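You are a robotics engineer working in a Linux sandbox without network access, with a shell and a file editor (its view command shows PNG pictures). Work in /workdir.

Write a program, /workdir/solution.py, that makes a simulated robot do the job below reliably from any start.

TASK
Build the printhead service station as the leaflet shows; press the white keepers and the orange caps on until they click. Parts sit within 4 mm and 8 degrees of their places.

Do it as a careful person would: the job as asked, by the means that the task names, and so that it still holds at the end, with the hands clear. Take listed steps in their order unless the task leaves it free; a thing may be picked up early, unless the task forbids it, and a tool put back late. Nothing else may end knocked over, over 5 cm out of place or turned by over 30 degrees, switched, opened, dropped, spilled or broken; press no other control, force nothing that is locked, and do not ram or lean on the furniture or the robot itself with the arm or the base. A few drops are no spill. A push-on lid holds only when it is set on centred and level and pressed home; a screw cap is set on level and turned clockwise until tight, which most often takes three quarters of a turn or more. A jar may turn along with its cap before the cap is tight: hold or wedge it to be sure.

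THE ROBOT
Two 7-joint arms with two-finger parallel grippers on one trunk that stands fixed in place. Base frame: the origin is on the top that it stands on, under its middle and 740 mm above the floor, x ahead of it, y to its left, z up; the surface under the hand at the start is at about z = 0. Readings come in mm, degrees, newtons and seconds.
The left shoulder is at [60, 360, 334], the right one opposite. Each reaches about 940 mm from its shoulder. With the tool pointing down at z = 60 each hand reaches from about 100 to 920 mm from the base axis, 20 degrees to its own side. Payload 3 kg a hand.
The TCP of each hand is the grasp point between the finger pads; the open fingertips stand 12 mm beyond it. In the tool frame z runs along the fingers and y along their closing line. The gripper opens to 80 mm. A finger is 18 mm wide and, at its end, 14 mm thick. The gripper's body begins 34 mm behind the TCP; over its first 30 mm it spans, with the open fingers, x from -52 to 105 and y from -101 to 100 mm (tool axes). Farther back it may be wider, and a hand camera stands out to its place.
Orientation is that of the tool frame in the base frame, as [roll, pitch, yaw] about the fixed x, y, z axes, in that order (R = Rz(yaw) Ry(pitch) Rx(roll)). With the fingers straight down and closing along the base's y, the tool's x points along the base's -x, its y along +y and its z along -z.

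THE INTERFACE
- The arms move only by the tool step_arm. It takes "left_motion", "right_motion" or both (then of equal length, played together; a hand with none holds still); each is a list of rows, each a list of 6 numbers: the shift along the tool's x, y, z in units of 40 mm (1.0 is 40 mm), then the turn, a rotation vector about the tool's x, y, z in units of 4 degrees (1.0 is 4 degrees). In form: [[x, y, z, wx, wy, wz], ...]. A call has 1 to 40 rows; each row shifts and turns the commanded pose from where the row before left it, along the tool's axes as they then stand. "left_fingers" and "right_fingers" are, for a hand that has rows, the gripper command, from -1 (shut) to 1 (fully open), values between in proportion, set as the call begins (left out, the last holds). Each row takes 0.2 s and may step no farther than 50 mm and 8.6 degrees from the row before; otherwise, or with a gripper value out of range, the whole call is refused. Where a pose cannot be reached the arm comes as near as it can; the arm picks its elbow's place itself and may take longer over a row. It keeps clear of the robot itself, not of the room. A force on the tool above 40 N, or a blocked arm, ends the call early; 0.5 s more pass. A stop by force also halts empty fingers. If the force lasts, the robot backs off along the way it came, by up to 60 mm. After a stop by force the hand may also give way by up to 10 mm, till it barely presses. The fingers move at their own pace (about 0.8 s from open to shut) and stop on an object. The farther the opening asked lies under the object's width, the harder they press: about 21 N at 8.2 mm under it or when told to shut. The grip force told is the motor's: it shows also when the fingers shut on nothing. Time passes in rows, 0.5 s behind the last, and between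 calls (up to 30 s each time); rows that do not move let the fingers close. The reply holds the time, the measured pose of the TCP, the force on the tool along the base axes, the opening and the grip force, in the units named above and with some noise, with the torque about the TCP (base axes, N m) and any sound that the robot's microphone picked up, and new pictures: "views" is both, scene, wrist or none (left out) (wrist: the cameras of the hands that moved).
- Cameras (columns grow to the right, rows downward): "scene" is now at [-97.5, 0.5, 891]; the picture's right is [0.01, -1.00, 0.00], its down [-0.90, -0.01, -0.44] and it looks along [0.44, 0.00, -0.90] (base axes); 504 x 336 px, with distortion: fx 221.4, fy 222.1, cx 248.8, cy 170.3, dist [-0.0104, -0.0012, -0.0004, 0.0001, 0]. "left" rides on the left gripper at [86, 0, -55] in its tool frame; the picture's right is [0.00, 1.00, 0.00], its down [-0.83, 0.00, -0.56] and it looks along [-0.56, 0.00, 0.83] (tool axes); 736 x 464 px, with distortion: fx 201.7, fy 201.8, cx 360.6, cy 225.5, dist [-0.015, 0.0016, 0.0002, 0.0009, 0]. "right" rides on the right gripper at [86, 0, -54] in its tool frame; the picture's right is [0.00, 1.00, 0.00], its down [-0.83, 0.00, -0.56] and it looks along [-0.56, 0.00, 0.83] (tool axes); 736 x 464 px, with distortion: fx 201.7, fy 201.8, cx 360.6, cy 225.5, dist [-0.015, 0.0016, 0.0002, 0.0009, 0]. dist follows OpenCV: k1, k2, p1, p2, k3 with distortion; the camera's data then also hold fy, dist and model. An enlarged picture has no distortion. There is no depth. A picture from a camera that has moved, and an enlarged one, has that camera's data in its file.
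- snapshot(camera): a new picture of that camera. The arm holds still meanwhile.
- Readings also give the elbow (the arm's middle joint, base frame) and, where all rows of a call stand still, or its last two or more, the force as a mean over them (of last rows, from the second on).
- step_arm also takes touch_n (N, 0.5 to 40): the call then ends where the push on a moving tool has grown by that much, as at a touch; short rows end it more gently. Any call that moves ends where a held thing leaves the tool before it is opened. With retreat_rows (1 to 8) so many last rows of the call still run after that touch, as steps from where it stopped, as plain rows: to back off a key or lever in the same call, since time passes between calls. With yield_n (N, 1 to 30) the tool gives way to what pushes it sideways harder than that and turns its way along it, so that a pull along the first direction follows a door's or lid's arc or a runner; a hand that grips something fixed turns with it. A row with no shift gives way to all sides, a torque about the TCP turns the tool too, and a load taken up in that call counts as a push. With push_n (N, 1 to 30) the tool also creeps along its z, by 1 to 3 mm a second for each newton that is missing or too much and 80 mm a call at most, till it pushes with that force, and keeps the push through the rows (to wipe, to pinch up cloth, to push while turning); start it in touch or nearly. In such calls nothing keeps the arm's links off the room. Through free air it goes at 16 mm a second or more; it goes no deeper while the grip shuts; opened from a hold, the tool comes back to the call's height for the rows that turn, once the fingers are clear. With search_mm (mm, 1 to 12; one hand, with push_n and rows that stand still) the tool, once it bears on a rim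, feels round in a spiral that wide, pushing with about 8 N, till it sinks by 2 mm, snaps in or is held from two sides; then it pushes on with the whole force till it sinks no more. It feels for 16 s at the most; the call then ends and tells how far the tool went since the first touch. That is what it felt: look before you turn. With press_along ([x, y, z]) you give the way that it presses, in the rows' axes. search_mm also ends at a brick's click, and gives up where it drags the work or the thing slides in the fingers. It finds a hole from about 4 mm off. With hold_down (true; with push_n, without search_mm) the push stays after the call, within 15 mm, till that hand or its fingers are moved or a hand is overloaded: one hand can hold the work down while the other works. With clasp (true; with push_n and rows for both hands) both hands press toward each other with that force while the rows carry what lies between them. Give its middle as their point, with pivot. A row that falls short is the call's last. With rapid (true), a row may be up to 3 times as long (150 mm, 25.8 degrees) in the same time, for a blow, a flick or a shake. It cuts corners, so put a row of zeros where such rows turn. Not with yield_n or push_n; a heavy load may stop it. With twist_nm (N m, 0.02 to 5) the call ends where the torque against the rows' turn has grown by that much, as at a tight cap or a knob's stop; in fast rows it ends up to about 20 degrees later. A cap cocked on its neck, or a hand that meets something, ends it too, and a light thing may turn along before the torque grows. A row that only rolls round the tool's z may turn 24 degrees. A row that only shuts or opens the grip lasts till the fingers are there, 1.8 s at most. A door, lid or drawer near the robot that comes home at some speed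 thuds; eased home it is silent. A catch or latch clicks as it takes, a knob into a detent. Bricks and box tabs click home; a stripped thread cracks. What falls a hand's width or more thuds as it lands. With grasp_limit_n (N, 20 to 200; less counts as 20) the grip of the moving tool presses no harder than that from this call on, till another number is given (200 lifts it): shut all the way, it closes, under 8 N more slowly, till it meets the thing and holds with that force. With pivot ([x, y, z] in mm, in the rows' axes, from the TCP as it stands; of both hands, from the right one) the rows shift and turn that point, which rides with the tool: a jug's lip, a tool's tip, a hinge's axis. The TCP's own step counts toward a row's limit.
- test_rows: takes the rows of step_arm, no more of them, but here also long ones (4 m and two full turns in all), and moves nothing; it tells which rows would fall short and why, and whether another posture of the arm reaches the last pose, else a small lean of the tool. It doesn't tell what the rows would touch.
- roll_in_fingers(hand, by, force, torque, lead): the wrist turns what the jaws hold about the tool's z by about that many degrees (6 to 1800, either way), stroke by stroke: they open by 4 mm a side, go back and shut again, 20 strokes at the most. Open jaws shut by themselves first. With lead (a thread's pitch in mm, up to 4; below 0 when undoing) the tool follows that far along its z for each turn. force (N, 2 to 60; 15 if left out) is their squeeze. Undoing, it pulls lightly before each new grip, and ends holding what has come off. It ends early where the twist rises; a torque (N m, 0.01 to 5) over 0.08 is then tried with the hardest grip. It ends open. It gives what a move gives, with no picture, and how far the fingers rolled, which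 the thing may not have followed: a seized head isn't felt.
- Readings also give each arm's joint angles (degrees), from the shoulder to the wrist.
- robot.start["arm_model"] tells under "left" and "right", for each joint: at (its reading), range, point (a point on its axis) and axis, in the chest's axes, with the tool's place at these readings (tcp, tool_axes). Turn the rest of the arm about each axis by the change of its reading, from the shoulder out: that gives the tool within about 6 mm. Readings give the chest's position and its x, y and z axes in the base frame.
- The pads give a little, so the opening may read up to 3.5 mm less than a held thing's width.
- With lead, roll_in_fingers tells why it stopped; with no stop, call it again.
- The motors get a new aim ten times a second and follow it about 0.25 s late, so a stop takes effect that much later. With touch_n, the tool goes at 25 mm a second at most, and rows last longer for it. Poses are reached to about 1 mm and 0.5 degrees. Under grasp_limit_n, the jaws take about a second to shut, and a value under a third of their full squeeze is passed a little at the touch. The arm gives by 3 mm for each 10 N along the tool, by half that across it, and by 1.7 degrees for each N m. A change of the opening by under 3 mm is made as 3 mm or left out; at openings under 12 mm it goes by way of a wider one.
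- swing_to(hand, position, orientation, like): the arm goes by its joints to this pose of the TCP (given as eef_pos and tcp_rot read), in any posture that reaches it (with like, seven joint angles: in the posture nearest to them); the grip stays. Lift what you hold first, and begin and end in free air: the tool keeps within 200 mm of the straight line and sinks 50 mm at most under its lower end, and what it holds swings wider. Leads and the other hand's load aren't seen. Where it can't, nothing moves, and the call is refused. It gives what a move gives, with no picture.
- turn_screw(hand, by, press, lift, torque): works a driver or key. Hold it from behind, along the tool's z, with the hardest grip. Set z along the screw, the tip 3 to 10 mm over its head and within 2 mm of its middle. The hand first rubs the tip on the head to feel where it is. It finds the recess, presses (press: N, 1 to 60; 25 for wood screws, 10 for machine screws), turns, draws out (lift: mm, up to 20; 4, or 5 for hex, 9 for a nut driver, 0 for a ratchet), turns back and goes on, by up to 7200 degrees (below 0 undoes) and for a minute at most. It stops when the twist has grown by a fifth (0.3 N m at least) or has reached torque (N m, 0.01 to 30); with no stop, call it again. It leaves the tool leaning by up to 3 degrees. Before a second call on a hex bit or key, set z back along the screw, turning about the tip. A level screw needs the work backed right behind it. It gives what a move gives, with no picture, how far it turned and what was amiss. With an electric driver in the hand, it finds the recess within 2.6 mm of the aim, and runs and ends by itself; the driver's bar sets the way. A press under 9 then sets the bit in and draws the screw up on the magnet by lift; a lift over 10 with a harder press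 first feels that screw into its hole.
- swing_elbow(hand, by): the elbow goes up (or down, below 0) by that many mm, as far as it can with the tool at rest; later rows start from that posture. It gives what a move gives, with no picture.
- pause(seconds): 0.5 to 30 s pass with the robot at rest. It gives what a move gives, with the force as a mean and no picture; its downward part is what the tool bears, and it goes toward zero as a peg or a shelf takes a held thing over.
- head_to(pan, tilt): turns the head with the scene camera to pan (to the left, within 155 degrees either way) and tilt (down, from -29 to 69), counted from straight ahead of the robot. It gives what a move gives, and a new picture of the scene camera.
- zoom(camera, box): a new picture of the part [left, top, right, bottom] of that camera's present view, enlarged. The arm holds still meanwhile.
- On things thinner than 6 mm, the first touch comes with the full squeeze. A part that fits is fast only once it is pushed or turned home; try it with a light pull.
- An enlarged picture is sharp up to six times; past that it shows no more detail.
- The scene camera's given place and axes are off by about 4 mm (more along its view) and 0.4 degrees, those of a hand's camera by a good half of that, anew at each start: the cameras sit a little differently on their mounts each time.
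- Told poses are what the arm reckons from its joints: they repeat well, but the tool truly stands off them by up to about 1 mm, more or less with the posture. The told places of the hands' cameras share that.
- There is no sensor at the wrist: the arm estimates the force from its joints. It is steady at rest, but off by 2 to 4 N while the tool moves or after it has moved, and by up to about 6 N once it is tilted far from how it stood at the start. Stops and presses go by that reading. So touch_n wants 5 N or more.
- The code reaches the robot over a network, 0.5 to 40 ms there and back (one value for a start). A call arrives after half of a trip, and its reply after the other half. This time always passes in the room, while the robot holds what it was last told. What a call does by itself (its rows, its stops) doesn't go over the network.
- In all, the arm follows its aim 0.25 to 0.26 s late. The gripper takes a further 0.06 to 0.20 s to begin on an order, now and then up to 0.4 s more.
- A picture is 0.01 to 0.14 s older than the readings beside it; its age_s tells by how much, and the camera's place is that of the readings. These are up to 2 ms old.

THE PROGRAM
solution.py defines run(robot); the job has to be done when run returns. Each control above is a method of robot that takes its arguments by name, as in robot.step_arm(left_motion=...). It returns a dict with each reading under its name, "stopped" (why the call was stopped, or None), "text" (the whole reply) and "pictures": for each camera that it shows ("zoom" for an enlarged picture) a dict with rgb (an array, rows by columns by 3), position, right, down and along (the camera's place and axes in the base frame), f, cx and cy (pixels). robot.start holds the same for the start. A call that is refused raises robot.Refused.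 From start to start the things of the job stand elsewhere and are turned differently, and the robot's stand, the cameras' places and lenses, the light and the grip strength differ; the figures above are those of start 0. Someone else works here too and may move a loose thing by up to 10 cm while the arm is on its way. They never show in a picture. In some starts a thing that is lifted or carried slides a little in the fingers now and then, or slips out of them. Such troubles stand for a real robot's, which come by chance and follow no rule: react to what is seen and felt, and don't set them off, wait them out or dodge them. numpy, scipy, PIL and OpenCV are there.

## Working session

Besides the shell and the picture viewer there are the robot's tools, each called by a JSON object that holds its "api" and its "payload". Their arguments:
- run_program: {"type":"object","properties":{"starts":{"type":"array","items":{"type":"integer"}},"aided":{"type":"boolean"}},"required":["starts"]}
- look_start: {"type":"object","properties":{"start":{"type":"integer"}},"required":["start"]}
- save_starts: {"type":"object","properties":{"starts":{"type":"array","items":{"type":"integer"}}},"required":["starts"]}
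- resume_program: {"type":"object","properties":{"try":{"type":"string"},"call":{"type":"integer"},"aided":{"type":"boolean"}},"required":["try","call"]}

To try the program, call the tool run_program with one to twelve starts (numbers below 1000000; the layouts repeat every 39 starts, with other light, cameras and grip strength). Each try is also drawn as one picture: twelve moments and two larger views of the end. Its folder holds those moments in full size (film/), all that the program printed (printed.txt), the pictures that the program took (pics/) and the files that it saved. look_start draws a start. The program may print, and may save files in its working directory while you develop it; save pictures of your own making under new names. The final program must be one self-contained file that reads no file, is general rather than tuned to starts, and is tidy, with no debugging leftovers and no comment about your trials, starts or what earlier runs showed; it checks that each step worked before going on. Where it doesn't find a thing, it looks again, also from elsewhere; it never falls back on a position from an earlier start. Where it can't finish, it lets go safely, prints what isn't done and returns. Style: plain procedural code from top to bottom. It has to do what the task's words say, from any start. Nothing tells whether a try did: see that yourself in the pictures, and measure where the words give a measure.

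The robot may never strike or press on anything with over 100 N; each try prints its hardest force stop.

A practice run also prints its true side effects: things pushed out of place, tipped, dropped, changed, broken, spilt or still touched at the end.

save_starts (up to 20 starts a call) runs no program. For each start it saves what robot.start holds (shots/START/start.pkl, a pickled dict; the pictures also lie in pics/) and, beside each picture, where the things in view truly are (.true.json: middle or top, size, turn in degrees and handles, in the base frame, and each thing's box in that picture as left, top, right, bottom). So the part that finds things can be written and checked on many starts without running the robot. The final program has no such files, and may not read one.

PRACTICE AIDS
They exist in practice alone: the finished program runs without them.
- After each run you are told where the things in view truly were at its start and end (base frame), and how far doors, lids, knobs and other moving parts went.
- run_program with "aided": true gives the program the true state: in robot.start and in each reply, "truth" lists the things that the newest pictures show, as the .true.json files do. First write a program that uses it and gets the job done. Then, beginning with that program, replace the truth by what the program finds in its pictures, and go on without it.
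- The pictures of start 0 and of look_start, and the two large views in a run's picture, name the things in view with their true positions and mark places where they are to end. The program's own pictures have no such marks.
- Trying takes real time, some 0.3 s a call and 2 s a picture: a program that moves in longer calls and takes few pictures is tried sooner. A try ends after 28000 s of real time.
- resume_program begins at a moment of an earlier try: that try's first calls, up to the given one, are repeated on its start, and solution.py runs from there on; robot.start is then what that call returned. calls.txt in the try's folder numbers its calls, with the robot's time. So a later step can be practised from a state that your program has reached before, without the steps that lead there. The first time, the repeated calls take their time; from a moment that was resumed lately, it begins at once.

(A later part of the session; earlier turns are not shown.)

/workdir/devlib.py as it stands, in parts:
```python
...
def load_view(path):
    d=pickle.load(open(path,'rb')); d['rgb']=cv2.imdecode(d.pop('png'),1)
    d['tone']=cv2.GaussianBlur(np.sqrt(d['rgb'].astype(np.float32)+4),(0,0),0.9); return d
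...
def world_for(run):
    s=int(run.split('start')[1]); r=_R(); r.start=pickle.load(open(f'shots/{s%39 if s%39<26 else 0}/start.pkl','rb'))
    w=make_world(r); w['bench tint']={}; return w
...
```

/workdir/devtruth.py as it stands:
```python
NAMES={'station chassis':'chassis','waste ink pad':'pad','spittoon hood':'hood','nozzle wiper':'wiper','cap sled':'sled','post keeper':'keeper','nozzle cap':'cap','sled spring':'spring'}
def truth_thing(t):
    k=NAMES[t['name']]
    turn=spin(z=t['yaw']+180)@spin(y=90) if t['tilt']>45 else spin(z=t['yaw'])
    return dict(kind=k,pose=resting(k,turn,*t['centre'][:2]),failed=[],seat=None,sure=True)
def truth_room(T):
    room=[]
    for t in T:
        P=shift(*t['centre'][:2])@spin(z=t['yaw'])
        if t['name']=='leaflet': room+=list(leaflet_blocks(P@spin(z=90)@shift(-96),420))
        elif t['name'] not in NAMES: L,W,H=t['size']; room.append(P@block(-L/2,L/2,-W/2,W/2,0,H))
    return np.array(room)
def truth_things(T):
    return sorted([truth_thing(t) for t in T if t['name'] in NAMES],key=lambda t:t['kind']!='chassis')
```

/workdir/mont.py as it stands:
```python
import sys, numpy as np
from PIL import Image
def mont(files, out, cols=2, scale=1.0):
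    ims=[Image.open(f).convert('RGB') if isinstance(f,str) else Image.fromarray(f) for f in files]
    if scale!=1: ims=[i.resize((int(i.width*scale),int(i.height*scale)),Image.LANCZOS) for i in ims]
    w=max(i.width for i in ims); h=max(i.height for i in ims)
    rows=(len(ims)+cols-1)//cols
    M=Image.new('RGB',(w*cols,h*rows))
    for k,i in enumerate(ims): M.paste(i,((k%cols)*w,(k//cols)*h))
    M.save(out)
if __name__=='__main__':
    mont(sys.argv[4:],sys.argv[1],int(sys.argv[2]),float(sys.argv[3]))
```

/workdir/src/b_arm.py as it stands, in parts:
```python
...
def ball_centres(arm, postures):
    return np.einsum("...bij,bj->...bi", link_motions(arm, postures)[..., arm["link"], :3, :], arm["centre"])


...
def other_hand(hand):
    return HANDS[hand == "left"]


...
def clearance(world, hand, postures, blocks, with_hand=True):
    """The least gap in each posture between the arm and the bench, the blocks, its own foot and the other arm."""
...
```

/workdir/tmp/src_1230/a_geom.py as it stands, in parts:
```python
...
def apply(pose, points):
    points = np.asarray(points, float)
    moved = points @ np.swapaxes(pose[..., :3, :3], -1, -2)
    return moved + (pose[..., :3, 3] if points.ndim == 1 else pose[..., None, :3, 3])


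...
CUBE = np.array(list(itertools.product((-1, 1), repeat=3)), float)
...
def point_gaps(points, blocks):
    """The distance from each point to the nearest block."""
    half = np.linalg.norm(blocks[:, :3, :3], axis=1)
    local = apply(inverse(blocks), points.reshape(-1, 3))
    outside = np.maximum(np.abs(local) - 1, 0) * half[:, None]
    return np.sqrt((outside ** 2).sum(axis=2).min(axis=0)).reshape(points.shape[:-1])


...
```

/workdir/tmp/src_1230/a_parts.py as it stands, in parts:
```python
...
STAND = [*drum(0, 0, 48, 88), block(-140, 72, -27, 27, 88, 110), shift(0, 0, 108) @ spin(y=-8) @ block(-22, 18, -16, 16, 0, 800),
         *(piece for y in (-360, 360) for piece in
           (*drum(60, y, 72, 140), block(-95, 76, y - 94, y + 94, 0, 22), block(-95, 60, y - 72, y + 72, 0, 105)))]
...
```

{"api": "run_program", "payload": {"starts": [8,11,12,15], "aided": true}}

```text
start 8: the program ran to its end; ended at 677 s after 419 calls; force stops 0; side effects: none; picture: runs/019_start8/film.png
truly, at the start (base frame, mm): station chassis middle [259.0, 121.0, 21.0], turned 44.0 degrees; waste ink pad middle [228.0, 354.0, 14.0], turned 68.0 degrees; spittoon hood middle [383.0, 294.0, 17.0], turned -91.0 degrees; nozzle wiper middle [445.0, 197.0, 16.0], turned -157.0 degrees; nozzle wiper middle [431.0, 150.0, 16.0], turned -156.0 degrees; sled spring middle [222.0, 287.0, 10.0], turned -30.0 degrees; cap sled middle [436.0, -44.0, 6.0], turned -113.0 degrees; post keeper middle [229.0, -187.0, 7.0], turned -46.0 degrees; post keeper middle [187.0, -236.0, 7.0], turned -114.0 degrees; nozzle cap middle [303.0, -96.0, 7.0], turned -35.0 degrees; nozzle cap middle [297.0, -275.0, 7.0], turned 25.0 degrees; nozzle cap middle [386.0, -223.0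, 7.0], turned -22.0 degrees; nozzle cap middle [224.0, -58.0, 7.0], turned 83.0 degrees; leaflet middle [599.0, -11.0, 133.0], turned -93.0 degrees; pack of surface wipes middle [601.0, 495.0, 27.0], turned -83.0 degrees
truly, at the end (base frame, mm): station chassis middle [262.0, 119.0, 21.0], turned 45.0 degrees; waste ink pad middle [201.0, 59.0, 20.0], turned 45.0 degrees; spittoon hood middle [201.0, 59.0, 23.0], turned -134.0 degrees; nozzle wiper middle [225.0, 105.0, 22.0], turned -135.0 degrees; nozzle wiper middle [248.0, 83.0, 22.0], turned -135.0 degrees; cap sled middle [296.0, 154.0, 32.0], turned 45.0 degrees; post keeper middle [262.0, 119.0, 39.0], turned -68.0 degrees; post keeper middle [330.0, 188.0, 39.0], turned -92.0 degrees; nozzle cap middle [303.0, 160.0, 41.0], turned 45.0 degrees; nozzle cap middle [276.0, 133.0, 41.0], turned 45.0 degrees; nozzle cap middle [316.0, 174.0, 41.0], turned 45.0 degrees; nozzle cap middle [289.0, 147.0, 41.0], turned 45.0 degrees; pack of surface wipes middle [601.0, 495.0, 27.0], turned -83.0 degrees; sticky notes middle [601.0, -765.0, 5.0], turned -102.0 degrees

start 11: the program ran to its end; ended at 2144 s after 805 calls; force stops 0; side effects: none; picture: runs/019_start11/film.png
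truly, at the start (base frame, mm): station chassis middle [251.0, 110.0, 21.0], turned 152.0 degrees; waste ink pad middle [208.0, 290.0, 14.0], turned -13.0 degrees; spittoon hood middle [445.0, 441.0, 17.0], turned 11.0 degrees; nozzle wiper middle [320.0, 325.0, 16.0], turned 177.0 degrees; nozzle wiper middle [455.0, 116.0, 16.0], turned -46.0 degrees; sled spring middle [261.0, -115.0, 10.0], turned 32.0 degrees; sled spring middle [474.0, 204.0, 10.0], turned 134.0 degrees; cap sled middle [357.0, -103.0, 6.0], turned -178.0 degrees; post keeper middle [490.0, -93.0, 7.0], turned 97.0 degrees; post keeper middle [326.0, -250.0, 7.0], turned -150.0 degrees; nozzle cap middle [170.0, -47.0, 7.0], turned 28.0 degrees; nozzle cap middle [371.0, -297.0, 7.0], turned 160.0 degrees; nozzle cap middle [186.0, -134.0, 7.0], turned -108.0 degrees; nozzle cap middle [446.0, 10.0, 7.0], turned 6.0 degrees; leaflet middle [610.0, 75.0, 133.0], turned -90.0 degrees; pack of surface wipes middle [601.0, 495.0, 27.0], turned -83.0 degrees
truly, at the end (base frame, mm): station chassis middle [252.0, 109.0, 21.0], turned 152.0 degrees; waste ink pad middle [329.0, 69.0, 20.0], turned -28.0 degrees; spittoon hood middle [445.0, 441.0, 17.0], turned 11.0 degrees; nozzle wiper middle [320.0, 325.0, 16.0], turned 177.0 degrees; nozzle wiper middle [455.0, 116.0, 16.0], turned -46.0 degrees; sled spring middle [261.0, -115.0, 10.0], turned 32.0 degrees; sled spring middle [474.0, 204.0, 10.0], turned 134.0 degrees; cap sled middle [357.0, -103.0, 6.0], turned -178.0 degrees; post keeper middle [490.0, -93.0, 7.0], turned 97.0 degrees; post keeper middle [326.0, -250.0, 7.0], turned -150.0 degrees; nozzle cap middle [170.0, -47.0, 7.0], turned 28.0 degrees; nozzle cap middle [371.0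, -297.0, 7.0], turned 160.0 degrees; nozzle cap middle [186.0, -134.0, 7.0], turned -108.0 degrees; nozzle cap middle [446.0, 10.0, 7.0], turned 6.0 degrees; pack of surface wipes middle [601.0, 495.0, 27.0], turned -83.0 degrees; sticky notes middle [601.0, -765.0, 5.0], turned -102.0 degrees
Not done: these parts are not in place: hood, spring, spring, wiper, wiper, sled, keeper, keeper, cap, cap, cap, cap

start 12: the program ran to its end; ended at 495 s after 257 calls; force stops 0; side effects: none; picture: runs/019_start12/film.png
truly, at the start (base frame, mm): station chassis middle [218.0, -61.0, 21.0], turned 4.0 degrees; waste ink pad middle [295.0, 130.0, 14.0], turned -179.0 degrees; spittoon hood middle [306.0, 281.0, 17.0], turned -141.0 degrees; nozzle wiper middle [436.0, 209.0, 16.0], turned 86.0 degrees; nozzle wiper middle [154.0, 82.0, 16.0], turned -157.0 degrees; sled spring middle [302.0, 44.0, 10.0], turned 89.0 degrees; sled spring middle [437.0, -128.0, 10.0], turned 45.0 degrees; cap sled middle [381.0, -32.0, 6.0], turned -82.0 degrees; post keeper middle [435.0, -402.0, 7.0], turned 125.0 degrees; post keeper middle [309.0, -223.0, 7.0], turned 17.0 degrees; nozzle cap middle [245.0, -169.0, 7.0], turned 42.0 degrees; nozzle cap middle [265.0, -395.0, 7.0], turned 61.0 degrees; nozzle cap middle [429.0, -302.0, 7.0], turned -144.0 degrees; nozzle cap middle [369.0, -326.0, 7.0], turned 143.0 degrees; leaflet middle [610.0, -75.0, 133.0], turned -90.0 degrees; pack of surface wipes middle [601.0, 345.0, 27.0], turned -83.0 degrees
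truly, at the end (base frame, mm): station chassis middle [218.0, -61.0, 21.0], turned 4.0 degrees; waste ink pad middle [132.0, -67.0, 20.0], turned -176.0 degrees; spittoon hood middle [133.0, -67.0, 23.0], turned -176.0 degrees; nozzle wiper middle [436.0, 209.0, 16.0], turned 86.0 degrees; nozzle wiper middle [154.0, 82.0, 16.0], turned -157.0 degrees; sled spring middle [493.0, -114.0, 6.0], turned 101.0 degrees; cap sled middle [381.0, -32.0, 6.0], turned -82.0 degrees; post keeper middle [435.0, -402.0, 7.0], turned 125.0 degrees; nozzle cap middle [245.0, -169.0, 7.0], turned 42.0 degrees; nozzle cap middle [265.0, -395.0, 7.0], turned 61.0 degrees; nozzle cap middle [429.0, -302.0, 7.0], turned -144.0 degrees; nozzle cap middle [369.0, -326.0, 7.0], turned 143.0 degrees; pack of surface wipes middle [601.0, 345.0, 27.0], turned -83.0 degrees; mug middle [601.0, 735.0, 48.0], turned -125.0 degrees
Not done: these parts are not in place: spring, wiper, wiper, sled, keeper, keeper, cap, cap, cap, cap

start 15: the program ran to its end; ended at 585 s after 277 calls; force stops 0; side effects: none; picture: runs/019_start15/film.png
truly, at the start (base frame, mm): station chassis middle [286.0, 13.0, 21.0], turned -93.0 degrees; waste ink pad middle [184.0, -42.0, 14.0], turned 34.0 degrees; spittoon hood middle [395.0, 100.0, 17.0], turned 110.0 degrees; nozzle wiper middle [258.0, 283.0, 16.0], turned -79.0 degrees; nozzle wiper middle [260.0, 318.0, 16.0], turned -93.0 degrees; sled spring middle [325.0, -135.0, 10.0], turned 82.0 degrees; sled spring middle [365.0, -76.0, 10.0], turned 144.0 degrees; cap sled middle [141.0, -149.0, 6.0], turned 10.0 degrees; post keeper middle [196.0, 109.0, 7.0], turned 150.0 degrees; post keeper middle [235.0, -298.0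, 7.0], turned -80.0 degrees; nozzle cap middle [207.0, -240.0, 7.0], turned -99.0 degrees; nozzle cap middle [275.0, -395.0, 7.0], turned 91.0 degrees; nozzle cap middle [366.0, -328.0, 7.0], turned -41.0 degrees; nozzle cap middle [359.0, -239.0, 7.0], turned -123.0 degrees; leaflet middle [560.0, 25.0, 133.0], turned -90.0 degrees; pack of surface wipes middle [551.0, 445.0, 27.0], turned -83.0 degrees
truly, at the end (base frame, mm): station chassis middle [286.0, 10.0, 21.0], turned -93.0 degrees; waste ink pad middle [291.0, 97.0, 20.0], turned 87.0 degrees; spittoon hood middle [291.0, 96.0, 23.0], turned -93.0 degrees; nozzle wiper middle [258.0, 283.0, 16.0], turned -79.0 degrees; nozzle wiper middle [260.0, 318.0, 16.0], turned -93.0 degrees; sled spring middle [287.0, 11.0, 16.0], turned 57.0 degrees; sled spring middle [300.0, -72.0, 12.0], turned -178.0 degrees; cap sled middle [141.0, -149.0, 6.0], turned 10.0 degrees; post keeper middle [196.0, 109.0, 7.0], turned 150.0 degrees; post keeper middle [235.0, -298.0, 7.0], turned -80.0 degrees; nozzle cap middle [207.0, -240.0, 7.0], turned -99.0 degrees; nozzle cap middle [275.0, -395.0, 7.0], turned 91.0 degrees; nozzle cap middle [366.0, -328.0, 7.0], turned -41.0 degrees; nozzle cap middle [359.0, -239.0, 7.0], turned -123.0 degrees; pack of surface wipes middle [551.0, 445.0, 27.0], turned -83.0 degrees
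Not done: these parts are not in place: spring, wiper, wiper, sled, keeper, keeper, cap, cap, cap, cap
```

```bash
cd /workdir; for s in 8 11; do echo == $s; grep -h "EXP\|down \|PUT BACK\|FELL\|seated" runs/019_start$s/log.txt | tr -d '[]' | awk '/EXP/{printf "\n%s %s %s %s:",$2,$3,$4,$5} /down/{printf " %.1f",$4} /PUT|FELL/{printf " %s",$1} /seated/{printf " ok(%s)",$8}'; echo; done;  grep -h "REFUSED\|PLAN\|SURVEY\|PUSH\|INSPECT" runs/019_start11/log.txt | cut -c1-190 | head -50
```

```text
== 8

offset pad -1.5 -0.7: 0.4 ok(0.76)
offset hood 0.5 -2.4: 14.1 5.6 0.4 ok(0.82)
offset spring 2.5 0.3: -0.8 ok(0.79)
offset spring -2.5 -0.5: 0.1 ok(0.75)
offset wiper 0.2 -2.4: 8.4 7.8 0.7 ok(0.73)
offset wiper 0. 2.4: 8.8 8.0 7.2 0.0 ok(0.69)
offset sled 1.6 0.8: 14.6 14.2 1.3 ok(0.77)
offset keeper -0.1 1.7: 0.7 ok(0.76)
offset keeper -1.9 0.4: 8.2 0.3 ok(0.82)
offset cap -2.3 1.2: 2.1 ok(0.79)
offset cap 1.2 -1.6: 3.0 ok(0.81)
offset cap 1. -2.4: 3.9 3.4 -0.1 ok(0.8)
offset cap 2. 1.: 4.1 2.4 ok(0.79)
== 11

offset pad 2.1 -0.4: 13.2 12.0 0.4 ok(0.81)
    SURVEY
    PLAN pad ('right', -1)
REFUSED swing_to it found no way there; nothing moved right [209. 289.  94.] [ 43  47  39  98 -38  49 -68] from [ 15  14  18 123  -7  45 -36]
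REFUSED swing_to it found no way there; nothing moved right [209. 289. 144.] [ 43  41  40  99 -32  52 -71] from [ 15  14  18 123  -7  45 -36]
REFUSED swing_to it found no way there; nothing moved right [209. 289.  94.] [ 43  47  39  98 -38  49 -68] from [ 23  26  21 120 -32  43 -62]
REFUSED swing_to it found no way there; nothing moved right [209. 289.  94.] [ 43  47  39  98 -38  49 -68] from [ 33  34  28 103 -37  51 -76]
    PLAN pad ('right', -1)
    SURVEY
    SURVEY
    SURVEY
    SURVEY
    SURVEY
    SURVEY
    SURVEY
    SURVEY
    SURVEY
    SURVEY
    SURVEY
    SURVEY
    SURVEY
    SURVEY
    SURVEY
    SURVEY
```

```bash
cd /workdir; grep -h REFUSED runs/019_*/log.txt | cut -c40-190; grep -n "seen hood\|SURVEY\|seen station" runs/019_start11/log.txt | head -24 | cut -c1-200
```

```text
 nothing moved right [209. 289.  94.] [ 43  47  39  98 -38  49 -68] from [ 15  14  18 123  -7  45 -36]
 nothing moved right [209. 289. 144.] [ 43  41  40  99 -32  52 -71] from [ 15  14  18 123  -7  45 -36]
 nothing moved right [209. 289.  94.] [ 43  47  39  98 -38  49 -68] from [ 23  26  21 120 -32  43 -62]
 nothing moved right [209. 289.  94.] [ 43  47  39  98 -38  49 -68] from [ 33  34  28 103 -37  51 -76]
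 nothing moved right [228. 353.  95.] [ 36  70  60  78 -54  63 -59] from [ 14  25  35 114 -33  79 -35]
 nothing moved right [228. 353.  95.] [ 36  70  60  78 -54  63 -59] from [ 26  49  47  86 -51  62 -38]
 nothing moved right [228. 353.  95.] [ 36  70  60  78 -54  63 -59] from [ 31  59  60  82 -65  63 -55]
 nothing moved right [368.  20.  83.] [ 37  31   5 115  26  70  25] from [  60    4    3  160  143   17 -161]
12:    SURVEY
26:      seen station [250.73 109.09  21.  ] [-0. -0.  1.] [(1.45, 0.76), (1.16, 0.36)]
28:      seen hood [214.06 297.79  32.4 ] [-0. -1. -0.] [(0.24, 0.57), (0.26, 0.61), (0.24, 0.55), (0.24, 0.54)]
64:      seen station [249.85 110.53  21.  ] [-0. -0.  1.] [(1.18, 0.37), (1.54, 0.8), (1.54, 0.79)]
65:      seen station [634.91 195.55  21.  ] [ 0. -0.  1.] [(1.15, 0.45), (1.12, 0.4)]
66:      seen station [ 347.19 -570.99   21.  ] [ 0. -0.  1.] [(1.14, 0.51), (1.06, 0.35)]
70:      seen hood [214.  297.8  32.4] [ 0. -1.  0.] [(0.22, 0.57), (0.24, 0.61), (0.23, 0.55), (0.2, 0.49)]
71:      seen hood [ 649.82 -108.63   17.  ] [ 0. -0.  1.] [(0.5, 0.44), (0.38, 0.44), (0.44, 0.43), (0.34, 0.29), (0.35, 0.33), (0.38, 0.38)]
72:      seen hood [ 401.75 -565.65   17.  ] [0. 0. 1.] [(0.33, 0.16), (0.41, 0.28), (0.44, 0.11), (0.34, 0.12), (0.26, 0.12), (0.27, 0.1)]
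105:      seen station [249.87 110.54  21.  ] [-0.  0.  1.] [(1.18, 0.37), (1.55, 0.8), (1.55, 0.8)]
106:      seen station [625.12 -37.61  21.  ] [0. 0. 1.] [(1.18, 0.46), (1.09, 0.31)]
107:      seen station [635.26 195.35  21.  ] [0. 0. 1.] [(1.16, 0.44), (1.12, 0.39)]
108:      seen station [ -88.71 -106.14   21.  ] [-0. -0.  1.] [(0.46, 0.05), (0.48, 0.14)]
109:      seen station [ 346.12 -574.84   21.  ] [ 0. -0.  1.] [(1.1, 0.37), (1.05, 0.24)]
110:      seen station [684.77 474.65  21.  ] [-0. -0.  1.] [(0.58, 0.49), (0.49, 0.48)]
114:      seen hood [214.65 289.63  32.4 ] [ 0. -1. -0.] [(0.36, 0.68), (0.41, 0.77)]
115:      seen hood [ 649.83 -108.79   17.  ] [ 0. -0.  1.] [(0.48, 0.4), (0.39, 0.44), (0.45, 0.43), (0.35, 0.28), (0.35, 0.32), (0.38, 0.37)]
116:      seen hood [ 401.75 -565.65   17.  ] [-0. -0.  1.] [(0.41, 0.17), (0.48, 0.28), (0.52, 0.11), (0.42, 0.12), (0.33, 0.12), (0.35, 0.1)]
186:    SURVEY
200:      seen station [251.72 107.81  21.  ] [ 0. -0.  1.] [(1.47, 0.75), (1.17, 0.43), (1.46, 0.72)]
237:      seen station [251.61 109.96  21.  ] [-0.  0.  1.] [(1.18, 0.36), (1.52, 0.77), (1.52, 0.77)]
238:      seen station [634.44 194.63  21.  ] [-0.  0.  1.] [(1.13, 0.42), (1.09, 0.36)]
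239:      seen station [ 339.56 -571.2    21.  ] [-0. -0.  1.] [(1.12, 0.47), (1.06, 0.35)]
240:      seen hood [ 651.08 -108.76   17.  ] [ 0. -0.  1.] [(0.57, 0.55), (0.45, 0.54), (0.45, 0.45), (0.34, 0.28), (0.34, 0.31), (0.38, 0.37)]
```

```bash
cd /workdir; cat tmp/showv.py; python3 tmp/showv.py tmp/a.png 2 0.8 runs/019_start11 5 6 7 8 9 10 11 12
```

```text
import pickle,sys,cv2,numpy as np
# showv.py out cols scale run n...
out,cols,scale,run=sys.argv[1],int(sys.argv[2]),float(sys.argv[3]),sys.argv[4]
ims=[]
for n in sys.argv[5:]:
    d=pickle.load(open(f'{run}/v{int(n):03d}.pkl','rb')); im=cv2.imdecode(d['png'],1)[...,::-1].copy()
    im=cv2.resize(im,None,fx=scale,fy=scale,interpolation=cv2.INTER_AREA); cv2.putText(im,n,(4,16),0,0.6,(0,0,255),2); ims.append(im)
H=max(i.shape[0] for i in ims);W=max(i.shape[1] for i in ims)
ims=[np.pad(i,((0,H-i.shape[0]),(0,W-i.shape[1]),(0,0))) for i in ims]
while len(ims)%cols: ims.append(ims[0]*0)
cv2.imwrite(out,np.vstack([np.hstack(ims[i:i+cols]) for i in range(0,len(ims),cols)]))
```

View /workdir/tmp/a.png

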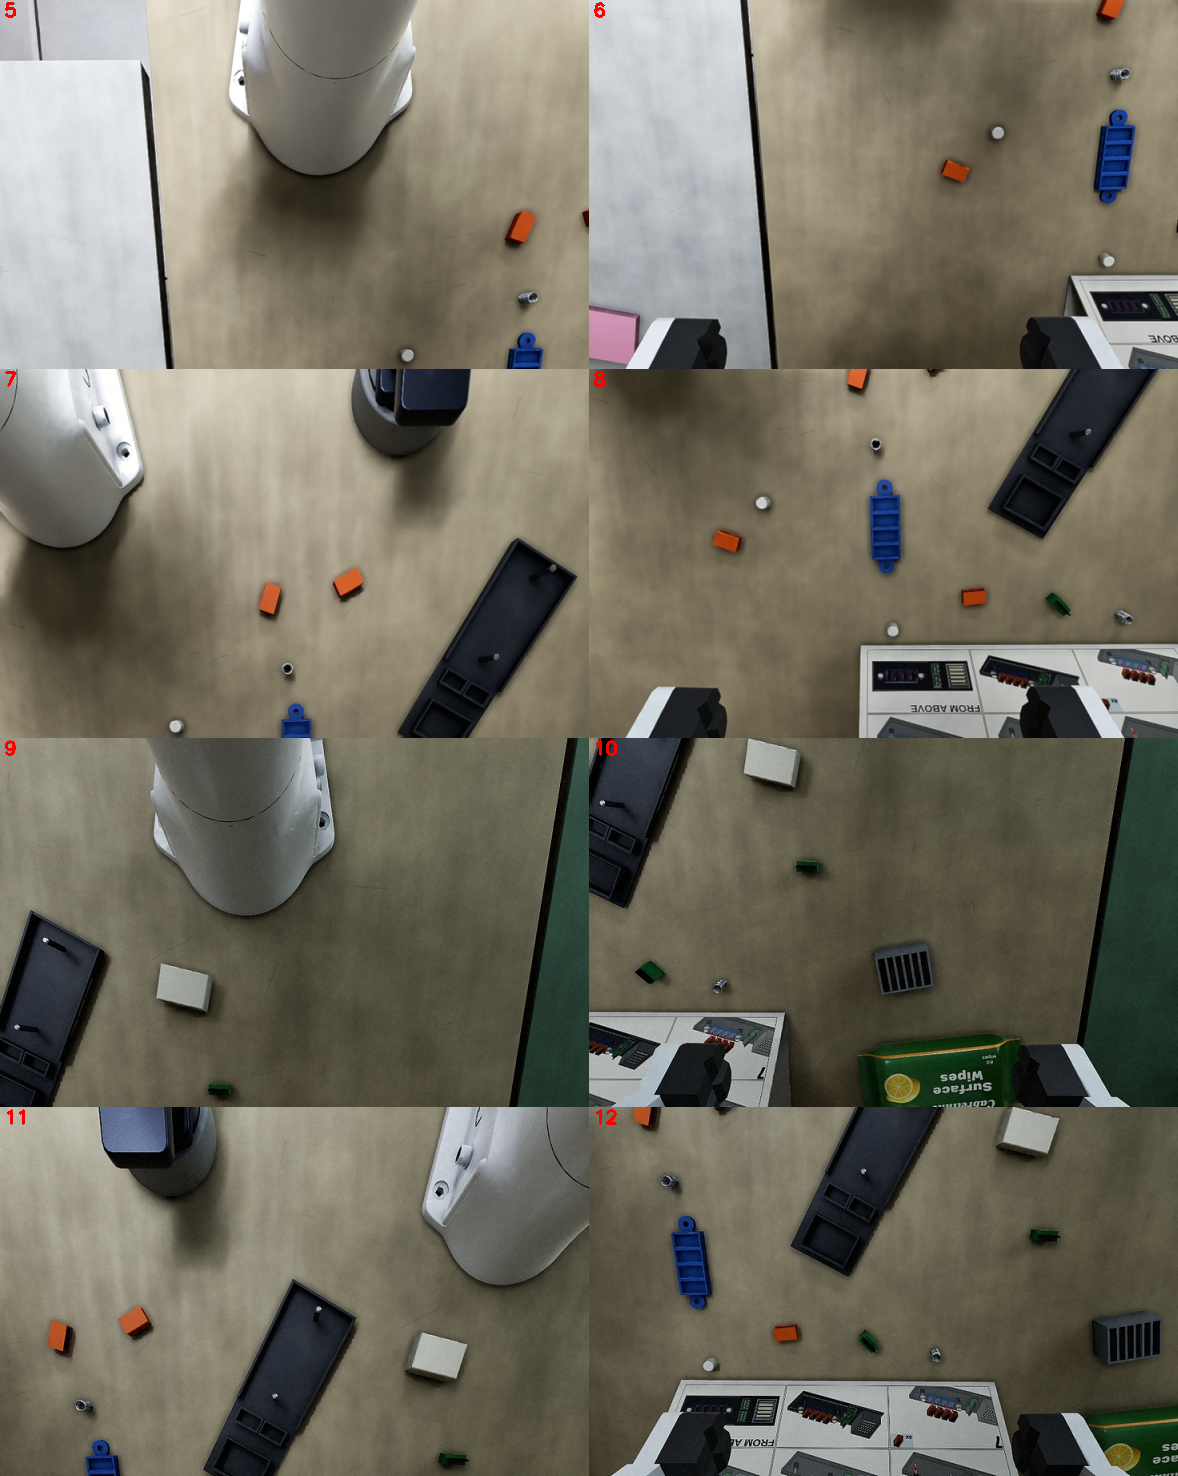

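```bash
cd /workdir; cat > tmp/t1.py <<'EOF'
exec(open('/workdir/devlib.py').read())
v=load_view('runs/019_start11/v040.pkl')
for b in v['room']: c=apply(b,CUBE); print(c.min(0),c.max(0))
w=world_for('runs/019_start11')
def why(hand,q):
    arm,other=w['arms'][hand],w['arms'][other_hand(hand)]
    c=ball_centres(arm,np.array([q],float))[0]; o=ball_centres(other,w['other posture'][hand])
    m=np.linalg.norm(c[:,None]-o,axis=2)-arm['radius'][:,None]-other['radius']
    i,j=np.unravel_index(m.argmin(),m.shape); g=point_gaps(c,np.array(STAND))-arm['radius']; g[arm['link']==0]=999
    print(hand,q,'mutual',m.min().round(),i,j,c[i],o[j],'stand',g.min().round(),g.argmin(), 'clear',clearance(w,hand,np.array([q],float),np.array(STAND)))
why('right',[43,47,39,98,-38,49,-68]);why('right',[43,41,40,99,-32,52,-71]);why('right',[36,70,60,78,-54,63,-59]);why('right',[37,31,5,115,26,70,25])
print('ok ones'); why('right',[38,63,52,82,-53,62,-101]); why('right',[53,35,24,110,-20,40,-107]); why('right',[63,59,3,62,-3,59,-53])
EOF
python3 tmp/t1.py; grep -h "swing r" runs/019_start{11,8}/log.txt | awk -F'[][,]' '$3>270 && $2<280' | cut -c1-120 | head
```

```text
[ 514.   -136.    -34.41] [752.43 288.   270.32]
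[  709. -1424.     0.] [ 814. 1576. 1500.]
[424. 402.   0.] [548. 486.  60.]
[556. 482.   0.] [680. 610.  60.]
right [43, 47, 39, 98, -38, 49, -68] mutual 19.0 14 3 [140.58 188.08 299.  ] [ 84.7  291.27 334.1 ] stand 32.0 29 clear [19.48]
right [43, 41, 40, 99, -32, 52, -71] mutual 7.0 21 3 [150.75 300.87 268.63] [ 84.7  291.27 334.1 ] stand 55.0 29 clear [7.5]
right [36, 70, 60, 78, -54, 63, -59] mutual 6.0 14 3 [175.84 242.34 300.86] [ 84.7  291.27 334.1 ] stand 37.0 29 clear [5.66]
right [37, 31, 5, 115, 26, 70, 25] mutual 305.0 14 3 [420.51  59.43 315.49] [ 84.7  291.27 334.1 ] stand 218.0 6 clear [68.58]
ok ones
right [38, 63, 52, 82, -53, 62, -101] mutual 13.0 14 3 [173.81 229.57 291.6 ] [ 84.7  291.27 334.1 ] stand 47.0 23 clear [13.42]
right [53, 35, 24, 110, -20, 40, -107] mutual 32.0 18 3 [212.14 245.7  333.9 ] [ 84.7  291.27 334.1 ] stand 28.0 23 clear [27.54]
right [63, 59, 3, 62, -3, 59, -53] mutual 63.0 18 23 [388.72 339.67 332.64] [454.62 452.35 398.  ] stand 121.0 10 clear [62.99]
  378  152.6 swing r  [209.1, 288.6, 94.7] F [-0.8, 2.4, -1.8] w 80.0 [ 30  56  54  97 -45  53 -68]
  137   63.0 swing r  [228.3, 352.6, 95.6] F [1.1, 0.5, 1.0] w 79.9 [ 37  64  51  80 -36  54 -69]
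  363  174.2 swing r  [222.6, 286.5, 87.0] F [-0.7, -0.2, 0.2] w 69.1 [ 41  48  40  97 -39  50 -14]
```

```bash
cd /workdir; for s in 12 15; do echo == $s; grep -h "EXP\|PLAN\|SURVEY\|PUSH\|INSPECT\|PUT BACK\|FELL\|seated\|seen spring\|took" runs/019_start$s/log.txt | cut -c1-150 | awk 'f||/EXP drop spring/{f=1;print}' | head -42; done
```

```text
== 12
    EXP drop spring [-42.1  -52.26   0.  ]
    FELL
    INSPECT spring 110
      seen spring [295.61  32.17  10.  ] [-0.  0.  1.] [(1.49, 0.83), (1.39, 0.83), (1.25, 0.78), (1.26, 0.78)]
      seen spring [ 437.57 -127.69   10.  ] [ 0. -0.  1.] [(1.46, 0.83), (1.35, 0.83), (1.23, 0.83), (1.23, 0.83)]
    PLAN spring ('left', -1)
      seen spring [ 437.72 -127.68   10.  ] [0. 0. 1.] [(1.56, 0.78), (1.42, 0.78), (0.83, 0.47), (0.86, 0.47), (1.56, 0.77)]
    took [-0.02 -0.42  0.3   0.18  0.08  0.2 ] 12.0 11.5
    FELL
    INSPECT spring 110
      seen spring [ 308.16 -220.19   10.  ] [0. 0. 1.] [(0.84, 0.68), (0.73, 0.67), (0.48, 0.53), (0.47, 0.53)]
      seen spring [295.69 -76.21   6.  ] [-1.  0.  0.] [(0.76, 0.18), (0.55, 0.15), (0.75, 0.25), (0.68, 0.19), (0.79, 0.07), (0.78, 0.07)]
      seen spring [294.49  36.43   6.  ] [1. 0. 0.] [(0.88, 0.78), (0.89, 0.78), (0.78, 0.87), (0.67, 0.87)]
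    INSPECT spring 20
    SURVEY
      seen spring [313.84 -49.31  15.95] [0.02 0.01 1.  ] [(1.35, 0.83), (1.25, 0.84), (1.2, 0.58), (1.14, 0.57)]
      seen spring [316.55 -58.78  16.17] [-0.03 -0.08  1.  ] [(1.16, 0.51), (1.02, 0.49)]
      seen spring [295.97  33.47  10.  ] [0. 0. 1.] [(1.4, 0.78), (1.29, 0.78)]
      seen spring [ 493.72 -115.      6.  ] [-1.  0.  0.] [(1.26, 0.79), (1.25, 0.78)]
      seen spring [ 435.05 -399.29   10.  ] [ 0. -0.  1.] [(0.74, 0.72), (0.63, 0.72), (0.61, 0.74), (0.61, 0.74)]
      seen spring [ 310.1  -222.38   10.  ] [ 0. -0.  1.] [(0.77, 0.73), (0.67, 0.73)]
      seen spring [329.22 -55.22  20.29] [ 1.   -0.    0.02] [(0.87, 0.6), (0.77, 0.52), (0.87, 0.59), (0.75, 0.64), (0.85, 0.54), (0.87, 0.54), (0.89
      seen spring [113.05 449.76   6.  ] [-1. -0.  0.] [(-0.13, 0.12), (-0.13, 0.11)]
    PLAN spring ('right', -1)
      seen spring [294.69  33.27  10.  ] [-0.  0.  1.] [(1.53, 0.78), (1.4, 0.78), (1.54, 0.78)]
    took [-0.01  0.05 -0.34  0.21  0.24 -0.24] 12.0 11.5
    seated [ 0.45  0.82  0.14  0.73 -1.97  0.  ] 0.77
    INSPECT spring 20
      seen spring [ 493.07 -113.28    6.  ] [-1.  0. -0.] [(1.24, 0.66), (1.1, 0.66), (1.13, 0.61), (1.0, 0.57), (1.24, 0.66)]
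    PLAN spring ('right', 1)
    INSPECT spring 110
      seen spring [ 493.05 -112.92    6.  ] [-1. -0.  0.] [(1.4, 0.77), (1.27, 0.77), (1.12, 0.75), (1.01, 0.75), (1.39, 0.76)]
    INSPECT spring 20
      seen spring [ 493.1  -112.93    6.  ] [-1.  0.  0.] [(1.32, 0.65), (1.18, 0.65), (1.02, 0.63), (0.91, 0.64), (1.32, 0.65)]
    PLAN spring ('right', 1)
    INSPECT spring 110
      seen spring [ 492.98 -112.78    6.  ] [-1.  0.  0.] [(1.37, 0.73), (1.23, 0.73), (1.07, 0.71), (0.96, 0.7), (1.38, 0.76)]
    INSPECT spring 20
      seen spring [ 493.18 -112.95    6.  ] [-1. -0.  0.] [(1.29, 0.63), (1.16, 0.65), (0.99, 0.62), (0.89, 0.63), (1.3, 0.65)]
    PLAN spring ('right', 1)
    INSPECT spring 110
      seen spring [ 492.88 -112.74    6.  ] [-1.  0. -0.] [(1.37, 0.72), (1.24, 0.72), (1.06, 0.73), (0.96, 0.73), (1.37, 0.73)]
== 15
    EXP drop spring [  3.47 -23.64   0.  ]
    FELL
    INSPECT spring 110
      seen spring [ 326.28 -134.29   10.  ] [ 0. -0.  1.] [(1.34, 0.74), (1.27, 0.76), (1.2, 0.74), (1.19, 0.74)]
      seen spring [304.27  26.94  11.89] [-1.    0.    0.01] [(0.85, 0.13), (0.83, 0.12), (0.97, 0.34), (0.96, 0.33), (0.95, 0.29), (0.84, 0.28), (0.9
    INSPECT spring 20
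      seen spring [289.1   -2.17  15.04] [ 0.02 -0.04  1.  ] [(0.12, 0.11), (0.24, 0.06), (0.37, 0.15), (0.28, 0.16), (0.21, 0.07), (0.2, 0.08), (0.28
    PLAN spring ('left', -1)
      seen spring [ 325.17 -134.76   10.  ] [ 0. -0.  1.] [(1.5, 0.69), (1.36, 0.69), (0.86, 0.45), (0.86, 0.45), (1.5, 0.7)]
    took [ 0.33 -0.14 -0.4   0.05  0.13  0.1 ] 12.0 11.4
    seated [ 0.55 -0.13 -0.22 -1.04  0.44  0.  ] 0.75
    SURVEY
      seen spring [308.15 -70.41  10.86] [-1.   -0.   -0.02] [(1.2, 0.79), (1.1, 0.78), (1.27, 0.77), (1.27, 0.73)]
      seen spring [196.71 108.32  10.  ] [-0.  0.  1.] [(0.59, 0.66), (0.48, 0.66)]
      seen spring [ 235.95 -300.38   10.  ] [0. 0. 1.] [(0.6, 0.71), (0.49, 0.71)]
      seen spring [301.14 -46.33  15.98] [-0.01  0.01  1.  ] [(0.81, 0.04), (0.81, 0.04), (0.92, 0.08), (0.81, 0.08)]
    INSPECT spring 20
    SURVEY
      seen spring [308.29 -71.12  11.16] [-1.   -0.   -0.04] [(1.2, 0.78), (1.1, 0.78), (1.29, 0.77), (1.28, 0.77)]
      seen spring [197.14 108.26  10.  ] [-0.  0.  1.] [(0.56, 0.67), (0.45, 0.67)]
      seen spring [ 237.43 -296.95   10.  ] [-0.  0.  1.] [(0.55, 0.71), (0.44, 0.71)]
      seen spring [303.05 -60.22  11.83] [-1.   -0.   -0.01] [(0.98, 0.43), (0.98, 0.43), (0.89, 0.44), (0.74, 0.4)]
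      seen spring [299.48  -1.13  10.59] [-1.    0.   -0.07] [(1.04, 0.37), (0.96, 0.32), (1.02, 0.22), (0.9, 0.21)]
    INSPECT spring 20
    SURVEY
      seen spring [308.36 -70.67  11.1 ] [-1.   -0.   -0.03] [(1.16, 0.79), (1.05, 0.79), (1.16, 0.78), (1.05, 0.77), (1.22, 0.77), (1.21, 0.76), (1.2
      seen spring [196.55 108.38  10.  ] [-0. -0.  1.] [(0.64, 0.67), (0.53, 0.67)]
      seen spring [ 237.7  -296.42   10.  ] [ 0. -0.  1.] [(0.41, 0.67), (0.31, 0.67)]
      seen spring [302.82 -56.21  11.99] [-1.    0.    0.02] [(0.94, 0.39), (0.94, 0.39), (0.92, 0.37), (0.89, 0.33), (0.83, 0.22), (0.71, 0.19), (0.8
      seen spring [300.2  -15.21  10.  ] [0. 0. 1.] [(0.87, 0.12), (0.87, 0.12), (0.87, 0.12), (0.88, 0.12), (0.93, 0.12), (0.82, 0.1), (0.94, 0.12), 
    PLAN spring ('left', -1)
      seen spring [310.83 -68.6   10.  ] [-0.  0.  1.] [(0.86, 0.53), (0.86, 0.55), (0.93, 0.54), (0.92, 0.52), (1.14, 0.54), (0.96, 0.51), (1.08, 0.5
      seen spring [329.15  15.83  24.11] [ 0.05 -0.03  1.  ] [(0.37, 0.12), (0.43, 0.11), (0.23, 0.07), (0.33, 0.07), (0.75, 0.2), (0.65, 0.2), (0.65,
    PLAN spring ('left', -1)
      seen spring [311.84 -68.64  10.  ] [0. 0. 1.] [(0.68, 0.32), (0.71, 0.32), (0.47, 0.29), (0.47, 0.28), (0.5, 0.37), (0.42, 0.34), (0.55, 0.34), 
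    INSPECT spring 110
      seen spring [309.24 -74.26  10.  ] [ 0. -0.  1.] [(1.41, 0.76), (1.27, 0.77), (1.26, 0.73), (1.33, 0.78), (1.41, 0.69), (1.27, 0.72), (1.3, 0.72
      seen spring [297.41 -12.18  15.73] [ 0.04 -0.02  1.  ] [(0.9, 0.13), (0.79, 0.13), (0.95, 0.18), (0.85, 0.18), (0.81, 0.13), (0.81, 0.13), (0.87
    INSPECT spring 20
      seen spring [309.24 -69.98  14.29] [0.05 0.06 1.  ] [(1.3, 0.66), (1.31, 0.68), (1.33, 0.71), (1.33, 0.71), (1.42, 0.64), (1.26, 0.64), (1.4, 0.
      seen spring [319.36 -93.47  22.87] [ 0.02 -0.03  1.  ] [(0.67, 0.16), (0.7, 0.22), (0.68, 0.2), (0.66, 0.18), (0.78, 0.15), (0.68, 0.18)]
    PLAN spring ('left', -1)
```

```bash
cd /workdir; n=$(grep -n "PLAN spring ('right', -1)\|PLAN spring ('left', -1)" runs/019_start12/log.txt | sed -n 2p | cut -d: -f1); tail -n +$n runs/019_start12/log.txt | head -22 | cut -c1-170; echo; grep -n "INSPECT spring 20" -A4 runs/019_start15/log.txt | grep "view\|INSP" | head -12;  grep -n "PLAN spring ('right', 1)" -A4 runs/019_start12/log.txt | head -8 | cut -c1-170
```

```text
    PLAN spring ('left', -1)
  708  338.4 swing l  [439.4, -127.4, 86.6] F [0.2, -1.0, -1.3] w 0.0 [ 50  32   3 112  -2  36  76]
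    view 54
      seen spring [ 437.72 -127.68   10.  ] [0. 0. 1.] [(1.56, 0.78), (1.42, 0.78), (0.83, 0.47), (0.86, 0.47), (1.56, 0.77)]
  714  341.3 step_ l {'left_fingers': -0.44999999999999996} [439.1, -127.4, 86.9] F [1.1, -0.9, -1.2] w 22.1 
  715  342.2 step_ l  [438.0, -127.7, 62.4] F [-0.2, -0.4, 0.2] w 22.1 
  717  344.4 step_ l {'touch_n': 7} [437.7, -128.2, 22.3] F [-0.5, -1.7, 0.6] w 22.1 
  719  345.7 step_ l {'left_fingers': -1.0} [437.7, -128.1, 22.3] F [-0.5, -1.7, 0.6] w 11.5 
    took [-0.02 -0.42  0.3   0.18  0.08  0.2 ] 12.0 11.5
  721  347.2 step_ l  [437.4, -127.4, 86.9] F [0.9, -1.5, -1.1] w 11.5 
  723  348.4 swing l  [403.6, -126.8, 88.3] F [0.6, -1.7, -0.1] w 0.0 [ 52  29   2 117  -2  34  76] stopped (left hand): the held thing left the tool; the commanded pose 
    FELL
  725  349.5 step_ l  [404.7, -126.1, 119.8] F [1.2, -0.6, -1.3] w 0.0 
    INSPECT spring 110
  731  353.2 swing l  [363.8, -126.4, 128.4] F [0.9, 0.3, 0.9] w 0.0 [ 57  22   1 123   0  36  58]
    view 55
      seen spring [ 308.16 -220.19   10.  ] [0. 0. 1.] [(0.84, 0.68), (0.73, 0.67), (0.48, 0.53), (0.47, 0.53)]
      seen spring [295.69 -76.21   6.  ] [-1.  0.  0.] [(0.76, 0.18), (0.55, 0.15), (0.75, 0.25), (0.68, 0.19), (0.79, 0.07), (0.78, 0.07)]
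      seen spring [294.49  36.43   6.  ] [1. 0. 0.] [(0.88, 0.78), (0.89, 0.78), (0.78, 0.87), (0.67, 0.87)]
    INSPECT spring 20
  743  358.9 swing l  [243.5, 62.5, 107.8] F [0.7, 0.0, -0.7] w 0.0 [ 47   3   8 153  12  43  16]
    view 56

253:    INSPECT spring 20
255-    view 41
317:    INSPECT spring 20
319-    view 54
353:    INSPECT spring 20
355-    view 63
406:    INSPECT spring 20
408-    view 75
449:    INSPECT spring 20
451-    view 85
483:    INSPECT spring 20
485-    view 94
444:    PLAN spring ('right', 1)
445-  890  425.1 swing r  [544.6, -54.3, 160.5] F [0.3, 0.9, -1.4] w 16.5 [ -4  20  37 127 -55  34  51]
446-  892  426.8 swing r  [494.8, -113.2, 79.2] F [1.3, 0.4, -0.3] w 16.5 [-38  43  62 135 -74  39  69]
447-    view 70
448-    INSPECT spring 110
--
457:    PLAN spring ('right', 1)
458-  917  440.4 swing r  [544.7, -54.3, 160.3] F [0.9, 0.2, -0.5] w 16.5 [ -4  20  37 127 -55  34  51]
```

```bash
cd /workdir; python3 tmp/showv.py tmp/a1.png 3 0.55 runs/019_start12 55 56 70; python3 tmp/showv.py tmp/a2.png 3 0.55 runs/019_start15 39 41 54; python3 -c "
import cv2,numpy as np
cv2.imwrite('/workdir/tmp/a.png',np.vstack([cv2.imread('/workdir/tmp/a1.png'),cv2.imread('/workdir/tmp/a2.png')]))"
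```

```text
(no output)
```

View /workdir/tmp/a.png

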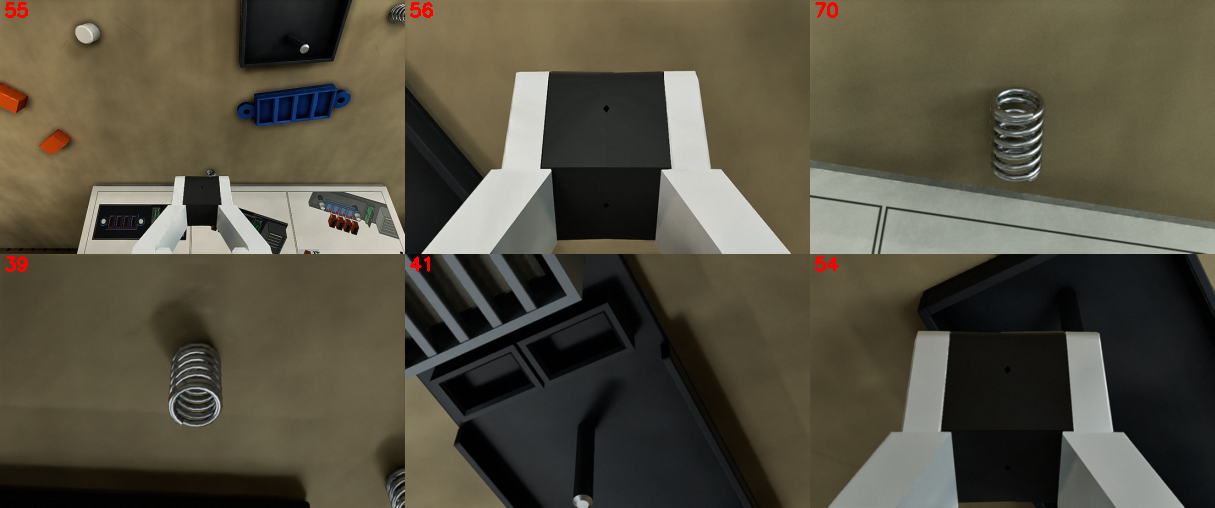

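```bash
cd /workdir; for s in 8 11 12 15; do tail -2 runs/019_start$s/log.txt | head -1 | cut -c1-40; stat -c '%y' runs/019_start$s/v001.pkl runs/019_start$s/log.txt; done; cat tmp/det3.py; du -sh runs; df -h /workdir | tail -1
```

```text
 1369  677.1 swing r  [430.2, -520.6, 33
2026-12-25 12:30:56.280394485 +0000
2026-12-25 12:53:34.864645102 +0000
 4520 2143.8 swing r  [430.1, -519.9, 32
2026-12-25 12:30:58.395927879 +0000
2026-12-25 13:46:06.280753713 +0000
 1018  495.4 swing r  [430.7, -519.4, 33
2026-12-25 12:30:56.273880051 +0000
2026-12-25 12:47:43.700632999 +0000
 1187  585.5 swing l  [429.6, 520.3, 329
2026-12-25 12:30:56.968189652 +0000
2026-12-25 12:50:33.476638851 +0000
exec(open('/workdir/devlib.py').read())
def check(w,T):
    truth=truth_things(T); o=''; worst=0
    for t in truth:
        m=[s for s in w['things'] if s['kind']==t['kind'] and np.linalg.norm((middle_of(s)-middle_of(t))[:2])<15]
        if not m: o+=' MISS-'+t['kind']; continue
        p=m[0]['pose']; k=t['kind']; worst=max(worst,np.linalg.norm((middle_of(m[0])-middle_of(t))[:2]))
        if not(same_rest('station' if k=='chassis' else k,p,t['pose'],20) or (k=='cap' and same_rest(k,p@shift(z=18)@spin(x=180),t['pose'],20))): o+=' WRONG-%s(%.1f,%.1f)'%(k,p[2,2],p[2,0])
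    return 'n=%d worst %.0fmm minscore %.2f'%(len(w['things']),worst,min(t.get('score',9) for t in w['things']))+o
for run in sorted(glob.glob('runs/012_*')) if len(sys.argv)<2 else sys.argv[1:]:
    t0=time.time(); w,V,T=survey_of(run); find_room(w,V); ok=take_stock(w,V)
    tr=truth_room(T); f=lambda b:apply(b,[-1,0,-1])[:2].round()
    print(run[9:],'%.0fs'%(time.time()-t0),ok,check(w,T),'| bench',w['bench'],'leaf',f(w['room'][0]),round(2*np.linalg.norm(w['room'][0][:3,1])),round(heading_of(w['room'][0][:,1])),'true',[(f(b),round(heading_of(b[:,1]))) for b in tr if 200<np.linalg.norm(b[:3,1])<220],'others',[(f(b),round(2*b[1,1])) for b in w['room'][2:]])
1.8G	runs
/dev/vda        252G  3.3G   78G   4% /
```

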